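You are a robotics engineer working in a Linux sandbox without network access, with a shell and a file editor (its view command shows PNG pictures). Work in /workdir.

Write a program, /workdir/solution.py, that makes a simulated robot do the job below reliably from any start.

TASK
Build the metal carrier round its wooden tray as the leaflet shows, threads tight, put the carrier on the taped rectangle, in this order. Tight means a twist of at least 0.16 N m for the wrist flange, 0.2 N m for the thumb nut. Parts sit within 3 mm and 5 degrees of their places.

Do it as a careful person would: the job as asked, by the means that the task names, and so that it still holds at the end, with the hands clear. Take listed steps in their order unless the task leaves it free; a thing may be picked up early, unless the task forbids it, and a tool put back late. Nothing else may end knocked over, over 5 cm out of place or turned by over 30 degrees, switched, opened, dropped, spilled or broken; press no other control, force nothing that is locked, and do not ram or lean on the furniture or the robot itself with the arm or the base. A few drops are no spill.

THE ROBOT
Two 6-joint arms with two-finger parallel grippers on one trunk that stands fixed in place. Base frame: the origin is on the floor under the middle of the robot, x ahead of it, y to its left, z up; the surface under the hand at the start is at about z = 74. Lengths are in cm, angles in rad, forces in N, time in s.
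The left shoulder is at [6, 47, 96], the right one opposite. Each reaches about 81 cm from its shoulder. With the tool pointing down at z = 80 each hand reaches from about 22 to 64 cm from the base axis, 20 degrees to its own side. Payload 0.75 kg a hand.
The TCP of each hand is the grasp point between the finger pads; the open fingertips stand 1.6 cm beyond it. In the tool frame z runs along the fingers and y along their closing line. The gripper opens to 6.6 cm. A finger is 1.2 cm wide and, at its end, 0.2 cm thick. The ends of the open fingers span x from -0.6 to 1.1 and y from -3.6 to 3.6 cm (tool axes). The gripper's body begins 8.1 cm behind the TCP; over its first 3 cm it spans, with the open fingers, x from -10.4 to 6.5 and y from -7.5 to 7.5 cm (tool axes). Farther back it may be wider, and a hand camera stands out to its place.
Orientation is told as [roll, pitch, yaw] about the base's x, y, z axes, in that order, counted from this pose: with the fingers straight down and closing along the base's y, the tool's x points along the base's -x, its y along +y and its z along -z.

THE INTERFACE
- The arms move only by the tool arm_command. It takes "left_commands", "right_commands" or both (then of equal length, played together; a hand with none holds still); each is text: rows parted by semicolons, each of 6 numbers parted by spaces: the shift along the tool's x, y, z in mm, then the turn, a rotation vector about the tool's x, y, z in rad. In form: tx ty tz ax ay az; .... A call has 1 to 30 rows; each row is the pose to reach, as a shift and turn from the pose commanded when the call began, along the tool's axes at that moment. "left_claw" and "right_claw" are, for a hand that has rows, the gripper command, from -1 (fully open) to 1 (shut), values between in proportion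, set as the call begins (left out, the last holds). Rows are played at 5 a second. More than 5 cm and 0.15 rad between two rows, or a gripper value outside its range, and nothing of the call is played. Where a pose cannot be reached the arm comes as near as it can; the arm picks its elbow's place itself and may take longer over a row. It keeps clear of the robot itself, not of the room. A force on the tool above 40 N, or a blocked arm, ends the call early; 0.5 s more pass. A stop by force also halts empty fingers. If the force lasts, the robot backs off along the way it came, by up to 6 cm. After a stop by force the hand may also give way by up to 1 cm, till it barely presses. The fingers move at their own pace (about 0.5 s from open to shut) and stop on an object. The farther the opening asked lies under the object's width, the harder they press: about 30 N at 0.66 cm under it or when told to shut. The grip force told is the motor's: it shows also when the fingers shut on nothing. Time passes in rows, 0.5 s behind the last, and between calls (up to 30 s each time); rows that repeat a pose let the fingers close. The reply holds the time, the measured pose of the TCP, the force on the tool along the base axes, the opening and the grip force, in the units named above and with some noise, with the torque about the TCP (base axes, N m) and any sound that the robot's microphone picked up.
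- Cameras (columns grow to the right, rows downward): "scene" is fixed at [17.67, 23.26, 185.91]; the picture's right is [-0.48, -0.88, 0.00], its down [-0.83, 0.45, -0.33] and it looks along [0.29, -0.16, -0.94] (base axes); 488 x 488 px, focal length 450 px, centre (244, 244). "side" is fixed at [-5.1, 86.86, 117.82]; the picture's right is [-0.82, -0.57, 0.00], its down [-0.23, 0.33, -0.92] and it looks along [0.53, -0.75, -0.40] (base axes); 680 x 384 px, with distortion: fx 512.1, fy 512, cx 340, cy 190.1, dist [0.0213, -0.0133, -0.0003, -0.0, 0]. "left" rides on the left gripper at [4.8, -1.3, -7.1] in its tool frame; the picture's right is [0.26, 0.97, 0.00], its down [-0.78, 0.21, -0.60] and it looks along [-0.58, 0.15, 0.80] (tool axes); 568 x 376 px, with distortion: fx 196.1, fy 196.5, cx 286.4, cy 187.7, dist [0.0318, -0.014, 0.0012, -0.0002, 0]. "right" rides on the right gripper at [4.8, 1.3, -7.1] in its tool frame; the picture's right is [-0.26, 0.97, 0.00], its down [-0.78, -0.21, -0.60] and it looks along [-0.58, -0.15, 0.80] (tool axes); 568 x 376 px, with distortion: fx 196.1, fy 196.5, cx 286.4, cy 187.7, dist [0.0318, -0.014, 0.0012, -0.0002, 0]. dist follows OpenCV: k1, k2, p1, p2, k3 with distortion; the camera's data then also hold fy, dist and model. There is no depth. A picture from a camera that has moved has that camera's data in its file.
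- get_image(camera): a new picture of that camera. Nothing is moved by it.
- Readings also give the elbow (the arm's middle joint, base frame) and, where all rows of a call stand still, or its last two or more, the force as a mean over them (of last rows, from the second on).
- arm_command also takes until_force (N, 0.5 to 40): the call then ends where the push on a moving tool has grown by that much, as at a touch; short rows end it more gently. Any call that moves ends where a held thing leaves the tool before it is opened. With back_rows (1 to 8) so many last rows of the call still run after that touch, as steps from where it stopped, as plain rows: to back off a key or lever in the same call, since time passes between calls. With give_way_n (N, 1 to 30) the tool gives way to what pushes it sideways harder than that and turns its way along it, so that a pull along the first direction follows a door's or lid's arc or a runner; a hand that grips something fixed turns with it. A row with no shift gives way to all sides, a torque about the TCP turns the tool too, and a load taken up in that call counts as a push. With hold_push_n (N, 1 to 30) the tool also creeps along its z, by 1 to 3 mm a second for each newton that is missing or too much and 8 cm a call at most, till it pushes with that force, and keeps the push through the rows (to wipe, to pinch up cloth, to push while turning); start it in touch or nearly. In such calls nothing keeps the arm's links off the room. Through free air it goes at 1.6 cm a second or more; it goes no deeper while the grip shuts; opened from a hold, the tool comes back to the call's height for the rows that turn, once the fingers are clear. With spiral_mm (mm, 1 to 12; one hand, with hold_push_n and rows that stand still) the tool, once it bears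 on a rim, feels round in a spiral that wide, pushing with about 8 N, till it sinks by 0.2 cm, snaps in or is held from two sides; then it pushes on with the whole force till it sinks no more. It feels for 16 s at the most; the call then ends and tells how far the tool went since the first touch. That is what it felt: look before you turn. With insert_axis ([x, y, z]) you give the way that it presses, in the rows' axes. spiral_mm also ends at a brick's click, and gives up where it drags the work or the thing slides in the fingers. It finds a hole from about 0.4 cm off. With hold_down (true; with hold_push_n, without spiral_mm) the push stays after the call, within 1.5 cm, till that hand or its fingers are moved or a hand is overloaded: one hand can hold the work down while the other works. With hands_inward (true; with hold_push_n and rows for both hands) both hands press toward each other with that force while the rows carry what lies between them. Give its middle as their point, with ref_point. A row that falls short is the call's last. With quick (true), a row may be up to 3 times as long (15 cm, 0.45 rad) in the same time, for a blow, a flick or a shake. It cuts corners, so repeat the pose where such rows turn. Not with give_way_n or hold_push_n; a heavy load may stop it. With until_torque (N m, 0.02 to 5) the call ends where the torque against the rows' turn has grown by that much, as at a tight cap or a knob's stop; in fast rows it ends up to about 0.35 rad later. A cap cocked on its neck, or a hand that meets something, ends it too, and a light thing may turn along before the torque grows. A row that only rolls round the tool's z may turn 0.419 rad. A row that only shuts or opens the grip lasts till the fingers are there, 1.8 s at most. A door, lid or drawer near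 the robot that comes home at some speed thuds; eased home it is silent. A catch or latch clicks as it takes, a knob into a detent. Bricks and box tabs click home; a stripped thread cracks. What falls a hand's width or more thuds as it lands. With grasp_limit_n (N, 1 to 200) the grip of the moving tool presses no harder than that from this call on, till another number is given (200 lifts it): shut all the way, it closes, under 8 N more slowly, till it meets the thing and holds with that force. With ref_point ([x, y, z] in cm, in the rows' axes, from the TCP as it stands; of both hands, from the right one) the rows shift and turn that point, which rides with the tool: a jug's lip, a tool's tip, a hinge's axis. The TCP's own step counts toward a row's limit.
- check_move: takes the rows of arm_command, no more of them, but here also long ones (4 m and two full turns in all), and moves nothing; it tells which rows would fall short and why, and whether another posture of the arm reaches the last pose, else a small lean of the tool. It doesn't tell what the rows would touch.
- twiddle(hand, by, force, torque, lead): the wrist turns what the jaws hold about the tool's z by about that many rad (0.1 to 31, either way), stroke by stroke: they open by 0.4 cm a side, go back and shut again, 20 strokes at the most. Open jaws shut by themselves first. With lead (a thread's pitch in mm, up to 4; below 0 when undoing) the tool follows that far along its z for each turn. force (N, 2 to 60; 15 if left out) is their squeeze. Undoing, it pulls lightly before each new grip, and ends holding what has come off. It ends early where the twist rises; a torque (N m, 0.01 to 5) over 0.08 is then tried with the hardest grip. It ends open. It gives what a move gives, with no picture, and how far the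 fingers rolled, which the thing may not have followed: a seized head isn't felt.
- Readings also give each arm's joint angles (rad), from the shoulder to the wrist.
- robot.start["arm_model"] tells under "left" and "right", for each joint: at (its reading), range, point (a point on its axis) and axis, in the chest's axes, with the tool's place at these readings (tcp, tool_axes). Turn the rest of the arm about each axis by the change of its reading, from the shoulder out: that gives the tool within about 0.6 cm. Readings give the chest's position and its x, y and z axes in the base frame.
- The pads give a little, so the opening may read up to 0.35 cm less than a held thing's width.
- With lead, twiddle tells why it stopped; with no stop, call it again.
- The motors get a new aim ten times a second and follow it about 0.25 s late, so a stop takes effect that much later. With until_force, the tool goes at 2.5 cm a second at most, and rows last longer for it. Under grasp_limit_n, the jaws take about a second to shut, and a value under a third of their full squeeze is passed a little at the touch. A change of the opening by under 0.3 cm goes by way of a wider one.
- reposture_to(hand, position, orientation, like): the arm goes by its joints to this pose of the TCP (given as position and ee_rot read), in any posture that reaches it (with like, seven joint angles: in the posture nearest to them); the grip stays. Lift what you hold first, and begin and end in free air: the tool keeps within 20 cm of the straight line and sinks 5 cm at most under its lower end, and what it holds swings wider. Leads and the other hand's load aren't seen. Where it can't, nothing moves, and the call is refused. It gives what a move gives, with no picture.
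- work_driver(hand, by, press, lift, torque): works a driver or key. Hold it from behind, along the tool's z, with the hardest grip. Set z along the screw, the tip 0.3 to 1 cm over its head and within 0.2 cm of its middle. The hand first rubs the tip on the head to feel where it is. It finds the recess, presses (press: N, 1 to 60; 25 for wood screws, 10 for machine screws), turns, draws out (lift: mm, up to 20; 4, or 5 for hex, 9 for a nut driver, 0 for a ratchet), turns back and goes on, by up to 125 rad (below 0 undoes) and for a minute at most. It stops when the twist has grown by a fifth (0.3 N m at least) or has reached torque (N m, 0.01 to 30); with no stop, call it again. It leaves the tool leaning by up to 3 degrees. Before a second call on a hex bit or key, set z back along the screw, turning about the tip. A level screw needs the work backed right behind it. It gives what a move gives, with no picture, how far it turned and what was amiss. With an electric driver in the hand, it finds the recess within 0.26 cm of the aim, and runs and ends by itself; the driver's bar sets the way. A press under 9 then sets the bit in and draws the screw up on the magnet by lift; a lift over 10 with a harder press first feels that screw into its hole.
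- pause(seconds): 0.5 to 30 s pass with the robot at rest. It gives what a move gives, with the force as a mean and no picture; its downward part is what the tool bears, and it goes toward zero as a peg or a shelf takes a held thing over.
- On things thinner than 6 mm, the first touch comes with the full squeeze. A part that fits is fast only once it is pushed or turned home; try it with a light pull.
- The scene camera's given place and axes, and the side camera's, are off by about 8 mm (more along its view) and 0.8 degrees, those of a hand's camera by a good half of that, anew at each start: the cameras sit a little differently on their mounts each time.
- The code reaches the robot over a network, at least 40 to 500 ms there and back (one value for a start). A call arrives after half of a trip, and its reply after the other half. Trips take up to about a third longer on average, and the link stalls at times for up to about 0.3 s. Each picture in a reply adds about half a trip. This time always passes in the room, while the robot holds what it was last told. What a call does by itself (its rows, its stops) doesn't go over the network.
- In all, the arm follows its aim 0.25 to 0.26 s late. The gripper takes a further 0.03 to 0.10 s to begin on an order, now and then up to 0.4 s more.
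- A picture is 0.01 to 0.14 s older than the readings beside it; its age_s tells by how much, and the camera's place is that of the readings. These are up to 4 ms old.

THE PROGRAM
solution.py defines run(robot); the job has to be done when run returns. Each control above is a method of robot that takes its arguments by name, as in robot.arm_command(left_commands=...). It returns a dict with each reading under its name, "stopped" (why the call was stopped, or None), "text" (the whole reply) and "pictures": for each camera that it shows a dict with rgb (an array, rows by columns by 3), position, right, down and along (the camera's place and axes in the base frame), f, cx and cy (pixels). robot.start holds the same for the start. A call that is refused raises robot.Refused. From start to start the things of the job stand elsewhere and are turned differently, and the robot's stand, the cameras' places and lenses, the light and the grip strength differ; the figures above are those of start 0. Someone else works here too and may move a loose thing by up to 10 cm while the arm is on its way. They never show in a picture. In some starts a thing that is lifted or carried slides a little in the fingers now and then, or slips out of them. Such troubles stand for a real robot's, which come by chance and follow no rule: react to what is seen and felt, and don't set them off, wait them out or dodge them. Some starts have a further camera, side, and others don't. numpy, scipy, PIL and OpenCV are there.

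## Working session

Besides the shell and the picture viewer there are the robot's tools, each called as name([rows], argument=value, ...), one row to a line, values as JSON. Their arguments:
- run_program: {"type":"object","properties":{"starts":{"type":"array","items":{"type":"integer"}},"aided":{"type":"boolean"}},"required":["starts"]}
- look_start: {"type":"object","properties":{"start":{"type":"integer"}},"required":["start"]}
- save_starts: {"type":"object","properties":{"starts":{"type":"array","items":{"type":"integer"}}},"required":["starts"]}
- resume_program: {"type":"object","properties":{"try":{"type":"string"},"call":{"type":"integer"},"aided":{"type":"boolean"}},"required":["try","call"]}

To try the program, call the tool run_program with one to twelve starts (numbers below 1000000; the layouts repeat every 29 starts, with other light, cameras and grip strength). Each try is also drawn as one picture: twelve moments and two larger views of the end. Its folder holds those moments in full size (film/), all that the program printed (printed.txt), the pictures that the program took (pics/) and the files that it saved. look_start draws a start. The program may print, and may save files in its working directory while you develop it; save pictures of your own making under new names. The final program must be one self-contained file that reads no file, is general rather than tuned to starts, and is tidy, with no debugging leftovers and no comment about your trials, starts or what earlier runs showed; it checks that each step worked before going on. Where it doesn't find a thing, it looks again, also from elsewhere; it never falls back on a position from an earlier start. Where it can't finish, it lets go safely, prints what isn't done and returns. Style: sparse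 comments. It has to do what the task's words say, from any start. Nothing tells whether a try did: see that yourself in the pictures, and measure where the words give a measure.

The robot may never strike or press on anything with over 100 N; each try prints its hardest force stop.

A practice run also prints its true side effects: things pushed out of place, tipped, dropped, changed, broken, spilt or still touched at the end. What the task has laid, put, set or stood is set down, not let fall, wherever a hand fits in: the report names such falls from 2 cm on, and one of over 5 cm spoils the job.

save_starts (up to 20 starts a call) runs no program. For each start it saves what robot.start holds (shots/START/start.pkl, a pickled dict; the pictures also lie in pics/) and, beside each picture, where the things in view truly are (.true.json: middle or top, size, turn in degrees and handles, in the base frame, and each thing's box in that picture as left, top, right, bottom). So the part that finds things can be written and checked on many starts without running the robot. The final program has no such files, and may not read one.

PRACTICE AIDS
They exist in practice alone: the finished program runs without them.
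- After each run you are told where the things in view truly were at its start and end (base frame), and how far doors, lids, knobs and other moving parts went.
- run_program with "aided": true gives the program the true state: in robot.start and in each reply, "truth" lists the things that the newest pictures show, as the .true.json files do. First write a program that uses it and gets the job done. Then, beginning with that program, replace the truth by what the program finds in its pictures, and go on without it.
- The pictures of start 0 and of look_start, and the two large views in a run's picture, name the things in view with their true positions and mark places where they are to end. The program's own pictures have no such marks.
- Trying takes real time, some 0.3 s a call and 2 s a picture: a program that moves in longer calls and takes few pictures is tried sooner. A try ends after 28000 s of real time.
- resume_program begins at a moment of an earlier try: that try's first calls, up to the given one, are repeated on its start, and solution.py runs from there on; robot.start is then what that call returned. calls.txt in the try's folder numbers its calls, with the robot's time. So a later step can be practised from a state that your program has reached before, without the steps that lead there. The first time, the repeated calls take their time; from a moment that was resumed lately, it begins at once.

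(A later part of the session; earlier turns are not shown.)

```bash
cd /workdir && cat src/d_vision.py; cat dv/log.py dv/hooks.py dv/e8.py build.py lg.sh; cat dry.py
```

```text
# ---------------------------------------------------------------- vision

def ramp(x, a, b):
    return np.clip((x - a) / (b - a), 0, 1)


class View:
    """A picture with its lens; its pose has x to the right, y down and z along the view."""

    def __init__(self, pic):
        self.rgb = np.asarray(pic["rgb"])
        u, _, vt = np.linalg.svd(np.c_[pic["right"], pic["down"], pic["along"]])
        self.told = self.pose = Pose(pic["position"], u @ vt)
        self.f = vec(pic["f"], pic.get("fy", pic["f"]))
        self.c = vec(pic["cx"], pic["cy"]) - 0.5
        self.dist = np.array(pic.get("dist", np.zeros(5)), float)
        self.size = vec(*self.rgb.shape[1::-1])
        self.smooth = cv2.GaussianBlur(self.rgb.astype(np.float32), (0, 0), 0.7)
        r, g, b = cv2.split(self.smooth)
        total = r + g + b + 40
        self.feat = cv2.merge([np.sqrt(total / 3) / 5, 4 * (2 * g - r - b) / total, 2.5 * (r - b) / total])
        self.maps = {}

    def project(self, P):
        x, y = (P[..., i] / np.maximum(P[..., 2], 0.5) for i in (0, 1))
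        k1, k2, p1, p2, _ = self.dist
        r2 = np.minimum(x * x + y * y, 3.5)
        k = 1 + k1 * r2 + k2 * r2 * r2
        return np.stack([x * k + 2 * p1 * x * y + p2 * (r2 + 2 * x * x),
                         y * k + p1 * (r2 + 2 * y * y) + 2 * p2 * x * y], -1) * self.f + self.c

    def inside(self, uv, border=3):
        return np.all((uv > border) & (uv < self.size - 1 - border), -1)

    def pick(self, maps, layer, uv, outside):
        at = np.clip(uv + 0.5, 0, self.size - 1).astype(int)
        return np.where(self.inside(uv, 0), maps[layer, at[..., 1], at[..., 0]], outside)

    def soften(self, name, size):
        """The maps of that name, each spread over so many pixels."""
        if (name, size) not in self.maps:
            disc = cv2.getStructuringElement(cv2.MORPH_ELLIPSE, (2 * int(size / 3) + 1,) * 2)
            self.maps[name, size] = np.array([cv2.GaussianBlur(cv2.dilate(m, disc), (0, 0), 0.35 * size)
                                              for m in getattr(self, name)])
        return self.maps[name, size]

    def oriented(self):
        """For 12 directions, how much of an edge with that normal lies at each pixel."""
        gx, gy = (cv2.Sobel(self.feat, cv2.CV_32F, i, 1 - i, ksize=3) / 8 for i in (1, 0))
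        xx, xy, yy = (sum(cv2.split(m)) for m in (gx * gx, gx * gy, gy * gy))
        length = np.hypot(xx - yy, 2 * xy) + 1e-9
        power, c, s = (xx + yy) / (xx + yy + 0.05 ** 2), (xx - yy) / length / 2, xy / length
        turns = np.arange(12, dtype=np.float32) * np.float32(PI / 6)
        return [power * np.square(np.square(np.square(0.5 + c * np.cos(a) + s * np.sin(a)))) for a in turns]

    def colours(self):
        """How much each pixel has of each colour, with the table's green as the white balance."""
        r, g, b = cv2.split(self.smooth + 5)
        u, v, light = np.log(r / g), np.log(b / g), (r + g + b) / 3
        green = (u + v < -0.28) & (np.abs(u - v) < 0.36) & (g > 55)
        level = 105.0
        if green.sum() > 2000:
            u, v, level = u - np.median(u[green]) - 0.25, v - np.median(v[green]) - 0.18, np.median(light[green])
        out = np.zeros((10,) + u.shape, np.float32)
        out[TAPE] = ramp(-v, 0.4, 0.65) * ramp(u, 0.24, 0.14)
        fringe = ramp(-v, 0.15, 0.25) * ramp(u + 0.4 * v, -0.18, -0.26)
        out[DARK] = ramp(light / level, 0.8, 0.55)
        out[GROUND] = np.maximum(ramp(np.hypot(u + 0.25, v + 0.18), 0.19, 0.09), np.maximum(out[TAPE], fringe))
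        out[RED] = ramp(u, 0.3, 0.55) * ramp(v, -0.5, -0.3)
        out[WARM] = ramp(u - v, 0.15, 0.4) * ramp(u, -0.04, 0.1) * (1 - out[RED])
        out[BLUE] = ramp(v - u, 0.2, 0.5)
        out[GREY] = ramp(np.hypot(u, v), 0.26, 0.14) * ramp(light / level, 0.5, 0.7)
        out[WHITE] = out[GREY] * ramp(light / level, 1.1, 1.4)
        out[BRASS] = np.max([out[WARM], out[TAPE], 0.8 * ramp(u, -0.16, -0.06) * ramp(light / level, 1.1, 1.4)], 0)
        out[OTHER] = 1 - out[GROUND]
        return out


def unhidden(view, pts, others):
    """Which points of the camera's frame are in the picture with nothing before them."""
    seen = (pts[:, 2] > 2) & view.inside(view.project(pts))
    for shape, rel, margin in others:
        back = rel.inv
        seen[seen] = ~shape.hides(back.p, back(pts[seen]), margin)
    return seen


def visible(view, shape, rel, others, px=4.0):
    """Place, direction and weight of the edge points that show of a shape at pose rel in the camera's frame."""
    step = 0.1 * 1.5 ** round(np.log(max(px * max(norm(rel.p), 9) / view.f[0], 0.1) / 0.1) / np.log(1.5))
    E = shape.edges(rel.inv.p, round(step, 3))
    return E[unhidden(view, rel(E[:, :3]), [*others, (shape, rel, -0.02)])]


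def normals(view, E, rel):
    P = rel(E[:, :3])
    uv = view.project(P)
    t = (view.project(P + 0.01 * E[:, 3:6] @ rel.R.T) - uv) / 0.01
    w = E[:, 6] * np.minimum(norm(t, axis=1) * P[:, 2] / view.f[0], 1)
    t = unit(t)
    return P, uv, np.c_[-t[:, 1], t[:, 0]], w


def slopes(view, P, n, origin):
    """How far each point moves along its normal in the picture as its body is nudged."""
    uv = view.project(P)
    g = np.stack([np.sum((view.project(P + 0.01 * e) - uv) * n, 1) / 0.01 for e in I3], 1)
    return np.c_[g, np.cross(P - origin, g)]


def matches(view, E, rel, sigma):
    """Soft matches to the picture's edges: residuals in pixels, weights, slopes, and the share matched."""
    P, uv, n, w = normals(view, E, rel)
    reach = int(2.5 * sigma + 2)
    s = np.arange(-reach, reach + 0.01, 0.5)
    at = uv[:, None, None] + s[:, None, None] * n[:, None, None] + vec(-1.5, 0, 1.5)[:, None] * (n[:, ::-1] * (1, -1))[:, None, None]
    at = at.reshape(len(E), -1, 2).astype(np.float32)
    F = cv2.remap(view.feat, at, None, cv2.INTER_LINEAR, borderMode=cv2.BORDER_REPLICATE)
    F = F.reshape(len(E), len(s), 3, 3).mean(2)
    g = norm(F[:, 2:] - F[:, :-2], axis=2)
    a, b, c = g[:, :-2], g[:, 1:-1], g[:, 2:]
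    peak = (b >= a) & (b > c)
    off = s[2:-2] + 0.25 * np.where(peak, (a - c) / np.minimum(a - 2 * b + c, -1e-9), 0)
    p = peak * b ** 2 / (b ** 2 + 0.05 ** 2) * (0.5 + np.minimum(b, 0.4) / 0.8) * np.exp(-0.5 * (off / sigma) ** 2)
    total = p.sum(1)
    share = w @ np.minimum(p.max(1) / 0.5, 1) / (w.sum() + 1e-9)
    return (p * off).sum(1) / (total + 1e-9), w * total / (total + 0.12), slopes(view, P, n, rel.p), share


def tint(view, spots, rels, maps=None):
    """How well the colours of the picture suit the spots, for each of the poses."""
    if not len(spots):
        return np.full(rels.p.shape[:-1], 0.5)
    maps = view.colours if maps is None else maps
    return view.pick(maps, spots[:, 3].astype(int), view.project(rels(spots[:, :3])), 0.4) @ spots[:, 4] / spots[:, 4].sum()


def peaks(points, scores, apart, count):
    """Indices of the best scores that lie apart from each other."""
    out, scores = [], scores.copy()
    while len(out) < count and scores.max() > -np.inf:
        out.append(scores.argmax())
        scores[np.abs(points - points[out[-1]]).max(1) < apart] = -np.inf
    return out


def rough_poses(view, E, spots, rel, root):
    """Searches the poses that root allows, from coarse to fine; gives the best few, in units of root."""
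    E = E[::1 + len(E) // 140]
    P, _, n, w = normals(view, E, rel)
    J = slopes(view, P, n, rel.p) @ root
    power, axes = np.linalg.eigh(2 * J.T @ (J * w[:, None]) / w.sum())
    scale = np.sqrt(np.maximum(power, 1e-6))
    layer = np.round(np.arctan2(n[:, 1], n[:, 0]) * 12 / PI).astype(int) % 12
    kept, reach = np.zeros((1, 6)), 2.6 * scale
    for size, count in ((12, 14), (6, 8), (3, 3)):
        steps = np.floor(reach / size + 0.4)
        if size > 3 and len(kept) * np.prod(2 * np.floor(2 * reach / size + 0.4) + 1) < 5000:
            continue
        stride = size * max(1.0, (len(kept) * np.prod(2 * steps + 1) / 12000) ** 0.3)
        near = grid(*(stride * np.arange(-k, k + 1) for k in np.floor(reach / stride + 0.4)))
        tried = (kept[:, None] + near).reshape(-1, 6)
        Z = (tried / scale) @ axes.T
        rels = rel.nudged(Z @ root.T)
        score = view.pick(view.soften("oriented", size), layer, view.project(rels(E[:, :3])), 0.2) @ w / w.sum()
        score += 0.4 * tint(view, spots, rels) - 0.006 * (Z * Z).sum(1)
        kept, reach = tried[peaks(tried, score, 1.5 * size, count)], np.minimum(reach, 0.6 * stride)
    return (kept / scale) @ axes.T


class Fit:
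    """The pose of a shape in the camera's frame, fitted to the picture from a guess with a covariance."""

    def __init__(self, view, shape, guess, cov, others=()):
        self.rel, self.share, self.tint, self.seen, self.part, self.score = guess, 0.0, 0.0, 0.0, 0.0, -1.0
        E = visible(view, shape, guess, others, 5.0)
        if E[:, 6].sum() < 3:
            return
        root = np.linalg.cholesky(cov)
        spots = shape.spots[unhidden(view, guess(shape.spots[:, :3]), others)]
        tries = [self.refine(view, shape, guess, root, z, others, spots, (2.5, 2, 1.5))
                 for z in rough_poses(view, E, spots, guess, root)]
        z = max(tries, key=lambda t: t[0])[1]
        self.score, z = self.refine(view, shape, guess, root, z, others, spots, (1.2, 1, 1))
        self.off = norm(z)
        E = shape.edges(self.rel.inv.p, 0.506)
        E = E[~shape.hides(self.rel.inv.p, E[:, :3], -0.02)]
        self.part = E[unhidden(view, self.rel(E[:, :3]), others), 6].sum() / (E[:, 6].sum() + 1e-9)

    def refine(self, view, shape, guess, root, z, others, spots, sigmas):
        self.rel = guess.nudged(root @ z)
        E = visible(view, shape, self.rel, others, 3.5)
        self.seen = E[:, 6].sum()
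        if self.seen < 3:
            return -1.0, z
        for sigma in sigmas:
            r, w, J, self.share = matches(view, E, self.rel, sigma)
            w = w * 0.6 / sigma ** 2
            self.info, self.pull = J.T @ (J * w[:, None]), J.T @ (w * r)
            self.at = self.rel
            z = z + np.linalg.solve(root.T @ self.info @ root + np.eye(6), root.T @ self.pull - z)
            self.rel = guess.nudged(root @ z)
        self.tint = float(tint(view, spots, self.rel))
        return self.share + 0.4 * self.tint - 0.006 * z @ z, z

    def verdict(self):
        """The pose by the picture alone, and its weight."""
        rel = self.at.nudged(np.linalg.solve(self.info + spread(0.5, 0.5, 0.5, 8, 8, 8), self.pull))
        noise = lever(rel.p) @ spread(*[0.03] * 3, *[0.0012] * 3) @ lever(rel.p).T
        noise += spread(0.02, 0.02, 0.003 * norm(rel.p), *[0.003] * 3)
        return rel, np.linalg.solve(np.eye(6) + self.info @ noise, self.info)
# ---- event log and snapshots
def loc(thing):
    """truth of the thing nearest to the belief, in the true carrier's frame"""
    key={'tray':'tray','plate':'plate','head':'head'}.get(thing.name,thing.name)
    L=tr(key); C=tr('carrier')
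    if not L: return 'T?'
    ref=thing.pose.p if thing.known else thing.last
    t=min(L,key=lambda t:norm(np.array(t.get('centre',t.get('top')))-ref)); c=np.array(t.get('centre',t.get('top')))
    if not C: return 'T%s y%s t%s'%(c,t.get('yaw'),t.get('tilt'))
    C=C[0]; F=flat(*C['centre'][:2],np.radians(C['yaw']))@Pose((0,.7,0))
    return 'T%s y%.0f t%s'%(np.round(F.inv(c),2),(t.get('yaw',0)-C['yaw']+180)%360-180,t.get('tilt'))
def mm(m): return '[%s|%s]'%(' '.join('%.2f'%v for v in m[:3]),' '.join('%.1f'%v for v in np.degrees(m[3:])))
def ff(a): return 'w%.2f F%s'%(a.width,np.round(a.reply[a.name+'_force']))
@wrapm(Hands,'take')
def _(f,B,arm,thing,grip,*a,**k):
    say('* take',arm.name,thing.name,fmt(thing.pose),'lean%.0f skew%.0f cost%.1f'%(np.degrees(np.arcsin(grip.held.R[2,0])),np.degrees(grip.skew),grip.cost))
    r=f(B,arm,thing,grip,*a,**k); say('  taken',ff(arm),'inhand',mm(thing.rel.minus(grip.held.inv)) if thing.period and thing.name!='cartridge' else np.round(thing.rel(grip.held(grip.pad))-grip.pad,2),loc(thing)); return r
@wrapm(Hands,'set_down')
def _(f,B,arm,target,*a,**k):
    t=B.holding(arm); r=f(B,arm,target,*a,**k); say('* set_down',t.name,fmt(target),'->',fmt(t.pose)); return r
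@wrapm(Mover,'drag')
def _(f,B,path,*a,**k):
    s=B.carrier.pose; r=f(B,path,*a,**k); say('* drag',fmt(s),'for',fmt(path[-1]),'->',fmt(B.carrier.pose),[(t['centre'],t['yaw']) for t in tr('carrier')]); return r
@wrapm(Job,'sight')
def _(f,B,arm,thing,seat):
    r=f(B,arm,thing,seat); say('  sight',thing.name,mm(seat.miss(thing)),ff(arm),loc(thing)); return r
@wrapm(Job,'align')
def _(f,B,arm,thing,seat):
    r=f(B,arm,thing,seat); say('  aligned',mm(seat.miss(thing))); return r
@wrapm(Job,'lower')
def _(f,B,arm,thing,seat,goal):
    say('  dipped',mm(seat.miss(thing)),ff(arm),loc(thing)); n=D.n; r=f(B,arm,thing,seat,goal); say('  lower',r,'calls',D.n-n,mm(seat.miss(thing)),ff(arm),loc(thing)); return r
@wrapm(Job,'feel')
def _(f,B,arm,thing,seat):
    a=seat.miss(thing); f(B,arm,thing,seat); say('  feel',mm(a),'->',mm(seat.miss(thing)),ff(arm))
@wrapm(Job,'watch')
def _(f,B,arm,thing):
    f(B,arm,thing); o=B.other(arm); d=o.pose(o.mount.p)-thing.pose.p; say('  watch',len(B.witness),'dist %.0f'%norm(d),np.round(unit(d)@thing.pose.R,2))
@wrapm(Job,'install')
def _(f,B,things,seat,*a):
    r=f(B,things,seat,*a); say('* installed',seat.thing.name,mm(seat.miss(seat.thing)),loc(seat.thing)); return r
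@wrapm(Job,'recover')
def _(f,B,trouble):
    tb=traceback.extract_tb(trouble.__traceback__)
    say('* TROUBLE',trouble,'<'.join(x.name for x in tb[::-1] if x.name not in('_','<lambda>'))[:90]); snap(B); return f(B,trouble)
@wrapm(Arm,'settle')
def _(f,a,goal,*x,**k):
    n=D.n; r=f(a,goal,*x,**k); say('   settle',r,D.n-n,mm(a.pose.minus(goal))); return r
class Pk(pickle.Pickler):
    def persistent_id(s,o):
        if isinstance(o,Proxy): return 'robot'
        if isinstance(o,type) and globals().get(o.__name__) is o and o.__module__==__name__: return o.__name__
def snap(B):
    for a in B.arms: a.reply={k:v for k,v in a.reply.items() if k not in('pictures','arm_model')}
    with open('snap%04d.pkl'%D.n,'wb') as f: Pk(f).dump(B)
def unsnap(path,robot):
    class Un(pickle.Unpickler):
        def persistent_load(s,p): return robot if p=='robot' else globals()[p]
    B=Un(open(path,'rb')).load(); D.B=B; D.n=int(path[-8:-4])
    for a in B.arms: a.__dict__.setdefault('load',0.0)
    N=Job(robot) if 0 else None
    return B
def reseat(B):
    """new Seat objects for an old snapshot"""
    N=copy.copy(B); init=Mover.__init__; Mover.__init__=lambda s,r:None; Job.__init__(N,None); Mover.__init__=init; N.builder=B.builder
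    al=lambda J:[J.tray_seat,*J.grooves,*J.slots,J.head_seat,*J.rods,J.stud,*J.nipples]
    for a,b in zip(al(B),al(N)): b.thing=a.thing
    D.B=N; return N
def which(robot):
    import glob
    for f in glob.glob('/workdir/shots/*/pics/000_scene.json'):
        import json
        if norm(np.array(json.load(open(f))['position'])-robot.start['pictures']['scene']['position'])<.02: return int(f.split('/')[3])
def play_steps(B,first=0,last=99):
    for i,(name,step) in enumerate(B.steps()):
        if first<=i<=last:
            say('* STEP',i,name); i and snap(B); step()
def hd():
    h=tr('head'); return 'H%.1f t%s'%(h[0]['centre'][2]-74,h[0]['tilt']) if h else ''
def st(arm,tag):
    B=D.B; t=min([s.thing for s in B.rods+[B.stud] if s.thing],key=lambda t:norm(t.pose.p-arm.pose.p))
    say('  ',tag,'tw %.2f'%arm.twist,'spun %.2f'%arm.spun,'w%.2f'%arm.width,loc(t),hd())
@wrapm(Arm,'roll')
def _(f,a,angle,*x,**k):
    r=f(a,angle,*x,**k)
    if angle>-1: st(a,'roll %.2f %s'%(angle,'' if r else 'STOP'))
    return r
@wrapm(Job,'wrench')
def _(f,B,seat):
    r=f(B,seat); say('* wrench',seat.thing.name,'%.2f %s'%r,loc(seat.thing),hd()); return r
@wrapm(Job,'screw')
def _(f,B,seat,*a):
    r=f(B,seat,*a); say('* screwed',seat.thing.name,a,mm(seat.miss(seat.thing)),loc(seat.thing),hd()); return r
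@wrapm(Job,'click')
def _(f,B,arm):
    t=B.holding(arm); r=f(B,arm); say('* click',r,ff(arm),loc(t)); return r


# ======== development hooks
import pickle, time, traceback, copy
np.set_printoptions(precision=3, suppress=True, linewidth=200)
class D: pics=[]; calls=[]; lines=[]; t=0; B=None; truth=None; n=0; cpu=0
def say(*a):
    D.lines.append('[%d %.0fs p%d] '%(D.n,D.t,len(D.pics))+' '.join(str(x) for x in a))
def PP(T): return None if T is None else (np.array(T.p),np.array(T.R))
def fmt(T): return '(%.2f %.2f %.2f y%.1f t%.1f)'%(*T.p,np.degrees(T.yaw),np.degrees(np.arccos(min(1,abs(T.R[2,2])))))
class Proxy:
    def __init__(s,r): s._r=r; s.start=r.start; s.Refused=r.Refused; D.truth=r.start.get('truth')
    def __getattr__(s,k):
        f=getattr(s._r,k)
        def g(**a):
            D.n+=1
            try: r=f(**a)
            except Exception as e: say('REFUSED',k,str(e)[:300]); raise
            D.t=r.get('time',D.t)
            if r.get('truth'): D.truth=r['truth']
            D.calls.append((k,{x:y for x,y in a.items()},{x:y for x,y in r.items() if x not in('pictures','arm_model')}))
            if k=='get_image': D.last=dict(r['pictures'][a['camera']]); D.last['truth']=r.get('truth')
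            else:
                keys=('time:','left_','right_','chest','left joints','right joints')
                extra=[l for l in r['text'].split('\n') if l and not l.startswith(keys)]
                if extra: say('  <%s>'%k,' | '.join(extra)[:500])
            return r
        return g
def state(B): return [(t.name,PP(t.pose)) if t.known else (t.name,None) for t in B.things]
def wrapm(cls,name):
    def deco(h):
        f=getattr(cls,name); setattr(cls,name,lambda self,*a,**k:h(f,self,*a,**k))
    return deco
@wrapm(Bench,'picture')
def _(f,B,eye):
    v=f(B,eye); D.B=B; p=D.last; p.update(cam=eye.name,q=v.q.copy(),width=getattr(eye,'width',0),n=D.n,t=D.t,fits=[],x=eye.x.copy(),mount=PP(eye.mount),state=state(B))
    p['rgb']=cv2.imencode('.png',p['rgb'])[1]; v.rec=p; v.i=len(D.pics); D.pics.append(p); return v
@wrapm(Bench,'fit')
def _(f,B,view,thing,pose,cov,whole=False):
    r=f(B,view,thing,pose,cov,whole)
    if not whole:
        d=r.pose.minus(pose)
        view.rec['fits'].append(dict(i=B.things.index(thing),rel=PP(r.rel),guess=PP(pose),share=r.share,tint=r.tint,part=r.part,info=getattr(r,'info',None),held=thing.base is view.eye))
        say('   fit pic',view.i,view.eye.name,thing.name,'sh%.2f ti%.2f pa%.2f off%.1f'%(r.share,r.tint,r.part,getattr(r,'off',0)),'d',np.round(d[:3],2),np.round(np.degrees(d[3:]),1))
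    return r
@wrapm(Bench,'hunt')
def _(f,B,view,thing,*a,**k):
    r=f(B,view,thing,*a,**k); say('hunt',view.i,thing.name,fmt(thing.pose) if r else 'NO',k); return r
def dump():
    B=D.B
    out=dict(pics=D.pics,calls=D.calls)
    if B:
        out['x']={e.name:e.x for e in B.arms+[B.scene]}; out['state']=state(B)
        ids={}
        out['sight']=[dict(eye=s.eye.name,q=s.q,mark=None if s.mark is None else ids.setdefault(id(s.mark),len(ids)),pose=s.mark and PP(s.mark.pose),rel=PP(s.rel),W=s.weight,miss=s.miss) for s in B.sightings]
        for a in B.arms: say(a.name,'x',np.round(np.degrees(a.x[:6]),2),np.round(a.x[6:9],2),np.round(np.degrees(a.x[9:]),2),'stick',np.round(a.stick*1000,1))
    pickle.dump(out,open('data.pkl','wb')); open('log.txt','w').write('\n'.join(D.lines)+'\n')
def tr(name): return [t for t in D.truth if name in t['name']]
def devrun(main,robot):
    t0=time.time(); c0=time.process_time()
    try: main(Proxy(robot))
    except Exception: say(traceback.format_exc()); print(traceback.format_exc()[-600:])
    say('real %.0f cpu %.0f'%(time.time()-t0,time.process_time()-c0)); print(D.lines[-1]); dump()
def rec(B,trouble,f=Job.recover):
    D.cpu+=1
    if D.cpu>12 or D.t>2700: say('* TROUBLE',trouble); raise RuntimeError('stop')
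    f(B,trouble)
Job.recover=rec
def main(robot):
    B=Job(robot); D.B=B
    try: play_steps(B); say('* END',B.undone)
    finally: snap(B)
import sys,glob
s=''.join(open(f).read() for f in sorted(glob.glob('/workdir/src/[a-l]_*.py')))
if len(sys.argv)>1: s+=open('/workdir/dv/hooks.py').read()+open('/workdir/dv/log.py').read()+open('/workdir/dv/%s.py'%sys.argv[1]).read()+'\n\ndef run(robot):\n    devrun(main,robot)\n'
compile(s,'solution.py','exec'); open('/workdir/solution.py','w').write(s); print(len(s.split('\n')),'lines')
#!/bin/bash
# lg.sh RUN START [level] [from call] [to call]
f=runs/$(printf %03d $((10#$1)))_start$2/log.txt; pat='\] \*'; [ "$3" = 2 ] && pat='\] (\*|  [a-z<])'; [ "$3" = 3 ] && pat='\]'
grep -E "^\[[0-9]+ .*$pat" $f | grep -vE "> stops so far[^|]*$" | awk -v a=${4:-0} -v b=${5:-99999} '{n=substr($1,2)+0; if(n>=a&&n<=b)print}' | sed -E 's/ +/ /g; s/\[ /[/g; s/ \]/]/g; s/74\.0[01] //g; s/ t0\.[0-2]\)/)/g; s/fit pic //' | cut -c1-${W:-190}
# kinematic dry run of the planners on the true layouts
from dev import *
import lay,ba,traceback
from lay import layout,panel,put,uv
def dry(s,verbose=False,jitter=0,seed=0):
    st=start(s); L=layout(s); log_=[]; rs=np.random.default_rng(seed)
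    class R: start=st; Refused=ValueError
    B=Job(R()); rect=L['rectangle'][0]; x,y=rect.p[:2]
    B.table=vec((x-15.3,y-31),(x+55.5,y-31),(x+55.5,y+97),(x-15.3,y+97))
    cnt={}
    for t in B.things:
        if t.name in L:
            T=L[t.name][cnt.get(t.name,0)]; cnt[t.name]=cnt.get(t.name,0)+1
            if t.name=='pad' and T.R[1,0]>0: T=T@Pose(R=Rz(PI))
            t.stand(T)
    B.leaflet.stand(flat(x+36,y+30,0))
    if jitter:
        t=B.loose()[rs.integers(6)]; sp=B.free_spots(t); d=norm(sp.p-t.pose.p,axis=1); sp=sp[(d<10)&(d>4)]
        if len(sp.p): t.stand(sp[rs.integers(len(sp.p))])
    stat=dict(rows=0,maxs=0)
    for a in B.arms:
        a.cov=a.cov*1e-3
        a.learn=lambda:None
        def play(aims,opening=None,a=a,**o):
            stat['rows']+=len(aims.p)+2.5; a.aim=aims[-1]
            if opening is not None: a.width=opening if opening>0 else a.pending
            return True
        def follow(legs,step=3.2,free=True,a=a,f=a.follow,**o):
            assert all(np.isfinite(l).all() for l in legs); f(legs,step,False); a.q=legs[-1][-1]; stat['maxs']=max(stat['maxs'],stretch(a.name,chain(a.name,np.vstack(legs))[0]).max()); return True
        a.play=play; a.follow=follow
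    def come_to(arm,thing,grip,f=B.come_to):
        arm.pending=grip.width; R=grip.held.R
        log_.append('%s:%s%s%s'%(arm.name[0].upper(),thing.name[:4],'/%d'%round(np.degrees(np.arcsin(R[2,0]))) if abs(R[2,0])>.01 else '','s%d'%round(np.degrees(grip.skew))+('e%.0f'%abs(grip.pose(grip.pad)[1])) if grip.skew and thing.name!='carrier' else '')+'(%.0f)'%grip.cost); f(arm,thing,grip)
    B.come_to=come_to; B.picture=lambda e:None; B.spot=B.measure=lambda *a,**k:True; B.review=lambda:None; B.confirm=lambda t:True
    B.screw=B.tighten=lambda *a:None; B.click=lambda a:True; B.prepare=lambda:None; B.feel=lambda *a:None
    shots=[]; trails=[]
    def snap(n):
        im=panel(rect,[(t.name,t.pose) for t in B.placed()],'%d %s'%(s,n))
        for T in trails: put(im,*T,col=(0,0,255),fill=False)
        trails.clear(); shots.append(im)
    def sd(arm,target,f=B.set_down): trails.append((B.holding(arm).name,target)); f(arm,target)
    B.set_down=sd
    def rec(tr): log_.append('!'+str(tr)); raise tr
    B.recover=rec
    t0=time.process_time()
    try:
        for n,f in B.steps():
            f(); log_.append('|')
            if n=='room for building': log_.append('S2(%.0f,%.0f,%.0f)'%(*B.carrier.pose.p[:2],np.degrees(B.carrier.pose.yaw)))
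            if n in('room for building','the couplers'): snap(n)
    except Exception as e:
        log_.append('FAIL '+n+' '+repr(e)); snap('fail')
        if not isinstance(e,Trouble) or verbose: traceback.print_exc()
    print(s,'cpu %.0f t %.0f maxs %.1f'%(time.process_time()-t0,stat['rows']*.2,stat['maxs']),' '.join(log_).replace('| |','|'),flush=True)
    return shots,B
if __name__=='__main__':
    from multiprocessing import Pool
    S=[int(a) for a in sys.argv[1:]] or range(29)
    def one(s): return dry(s,len(S)==1)[0]
    with Pool(2) as P: out=P.map(one,S,1)
    mont([i for o in out for i in (o+o)[:2]],4 if len(S)<15 else 6,'v/a.png',1 if len(S)<15 else .8)
```

```bash
cd /workdir && python build.py e8 && (nohup python dry.py > dry_all.txt 2>&1 &)
```

```text
2554 lines
```

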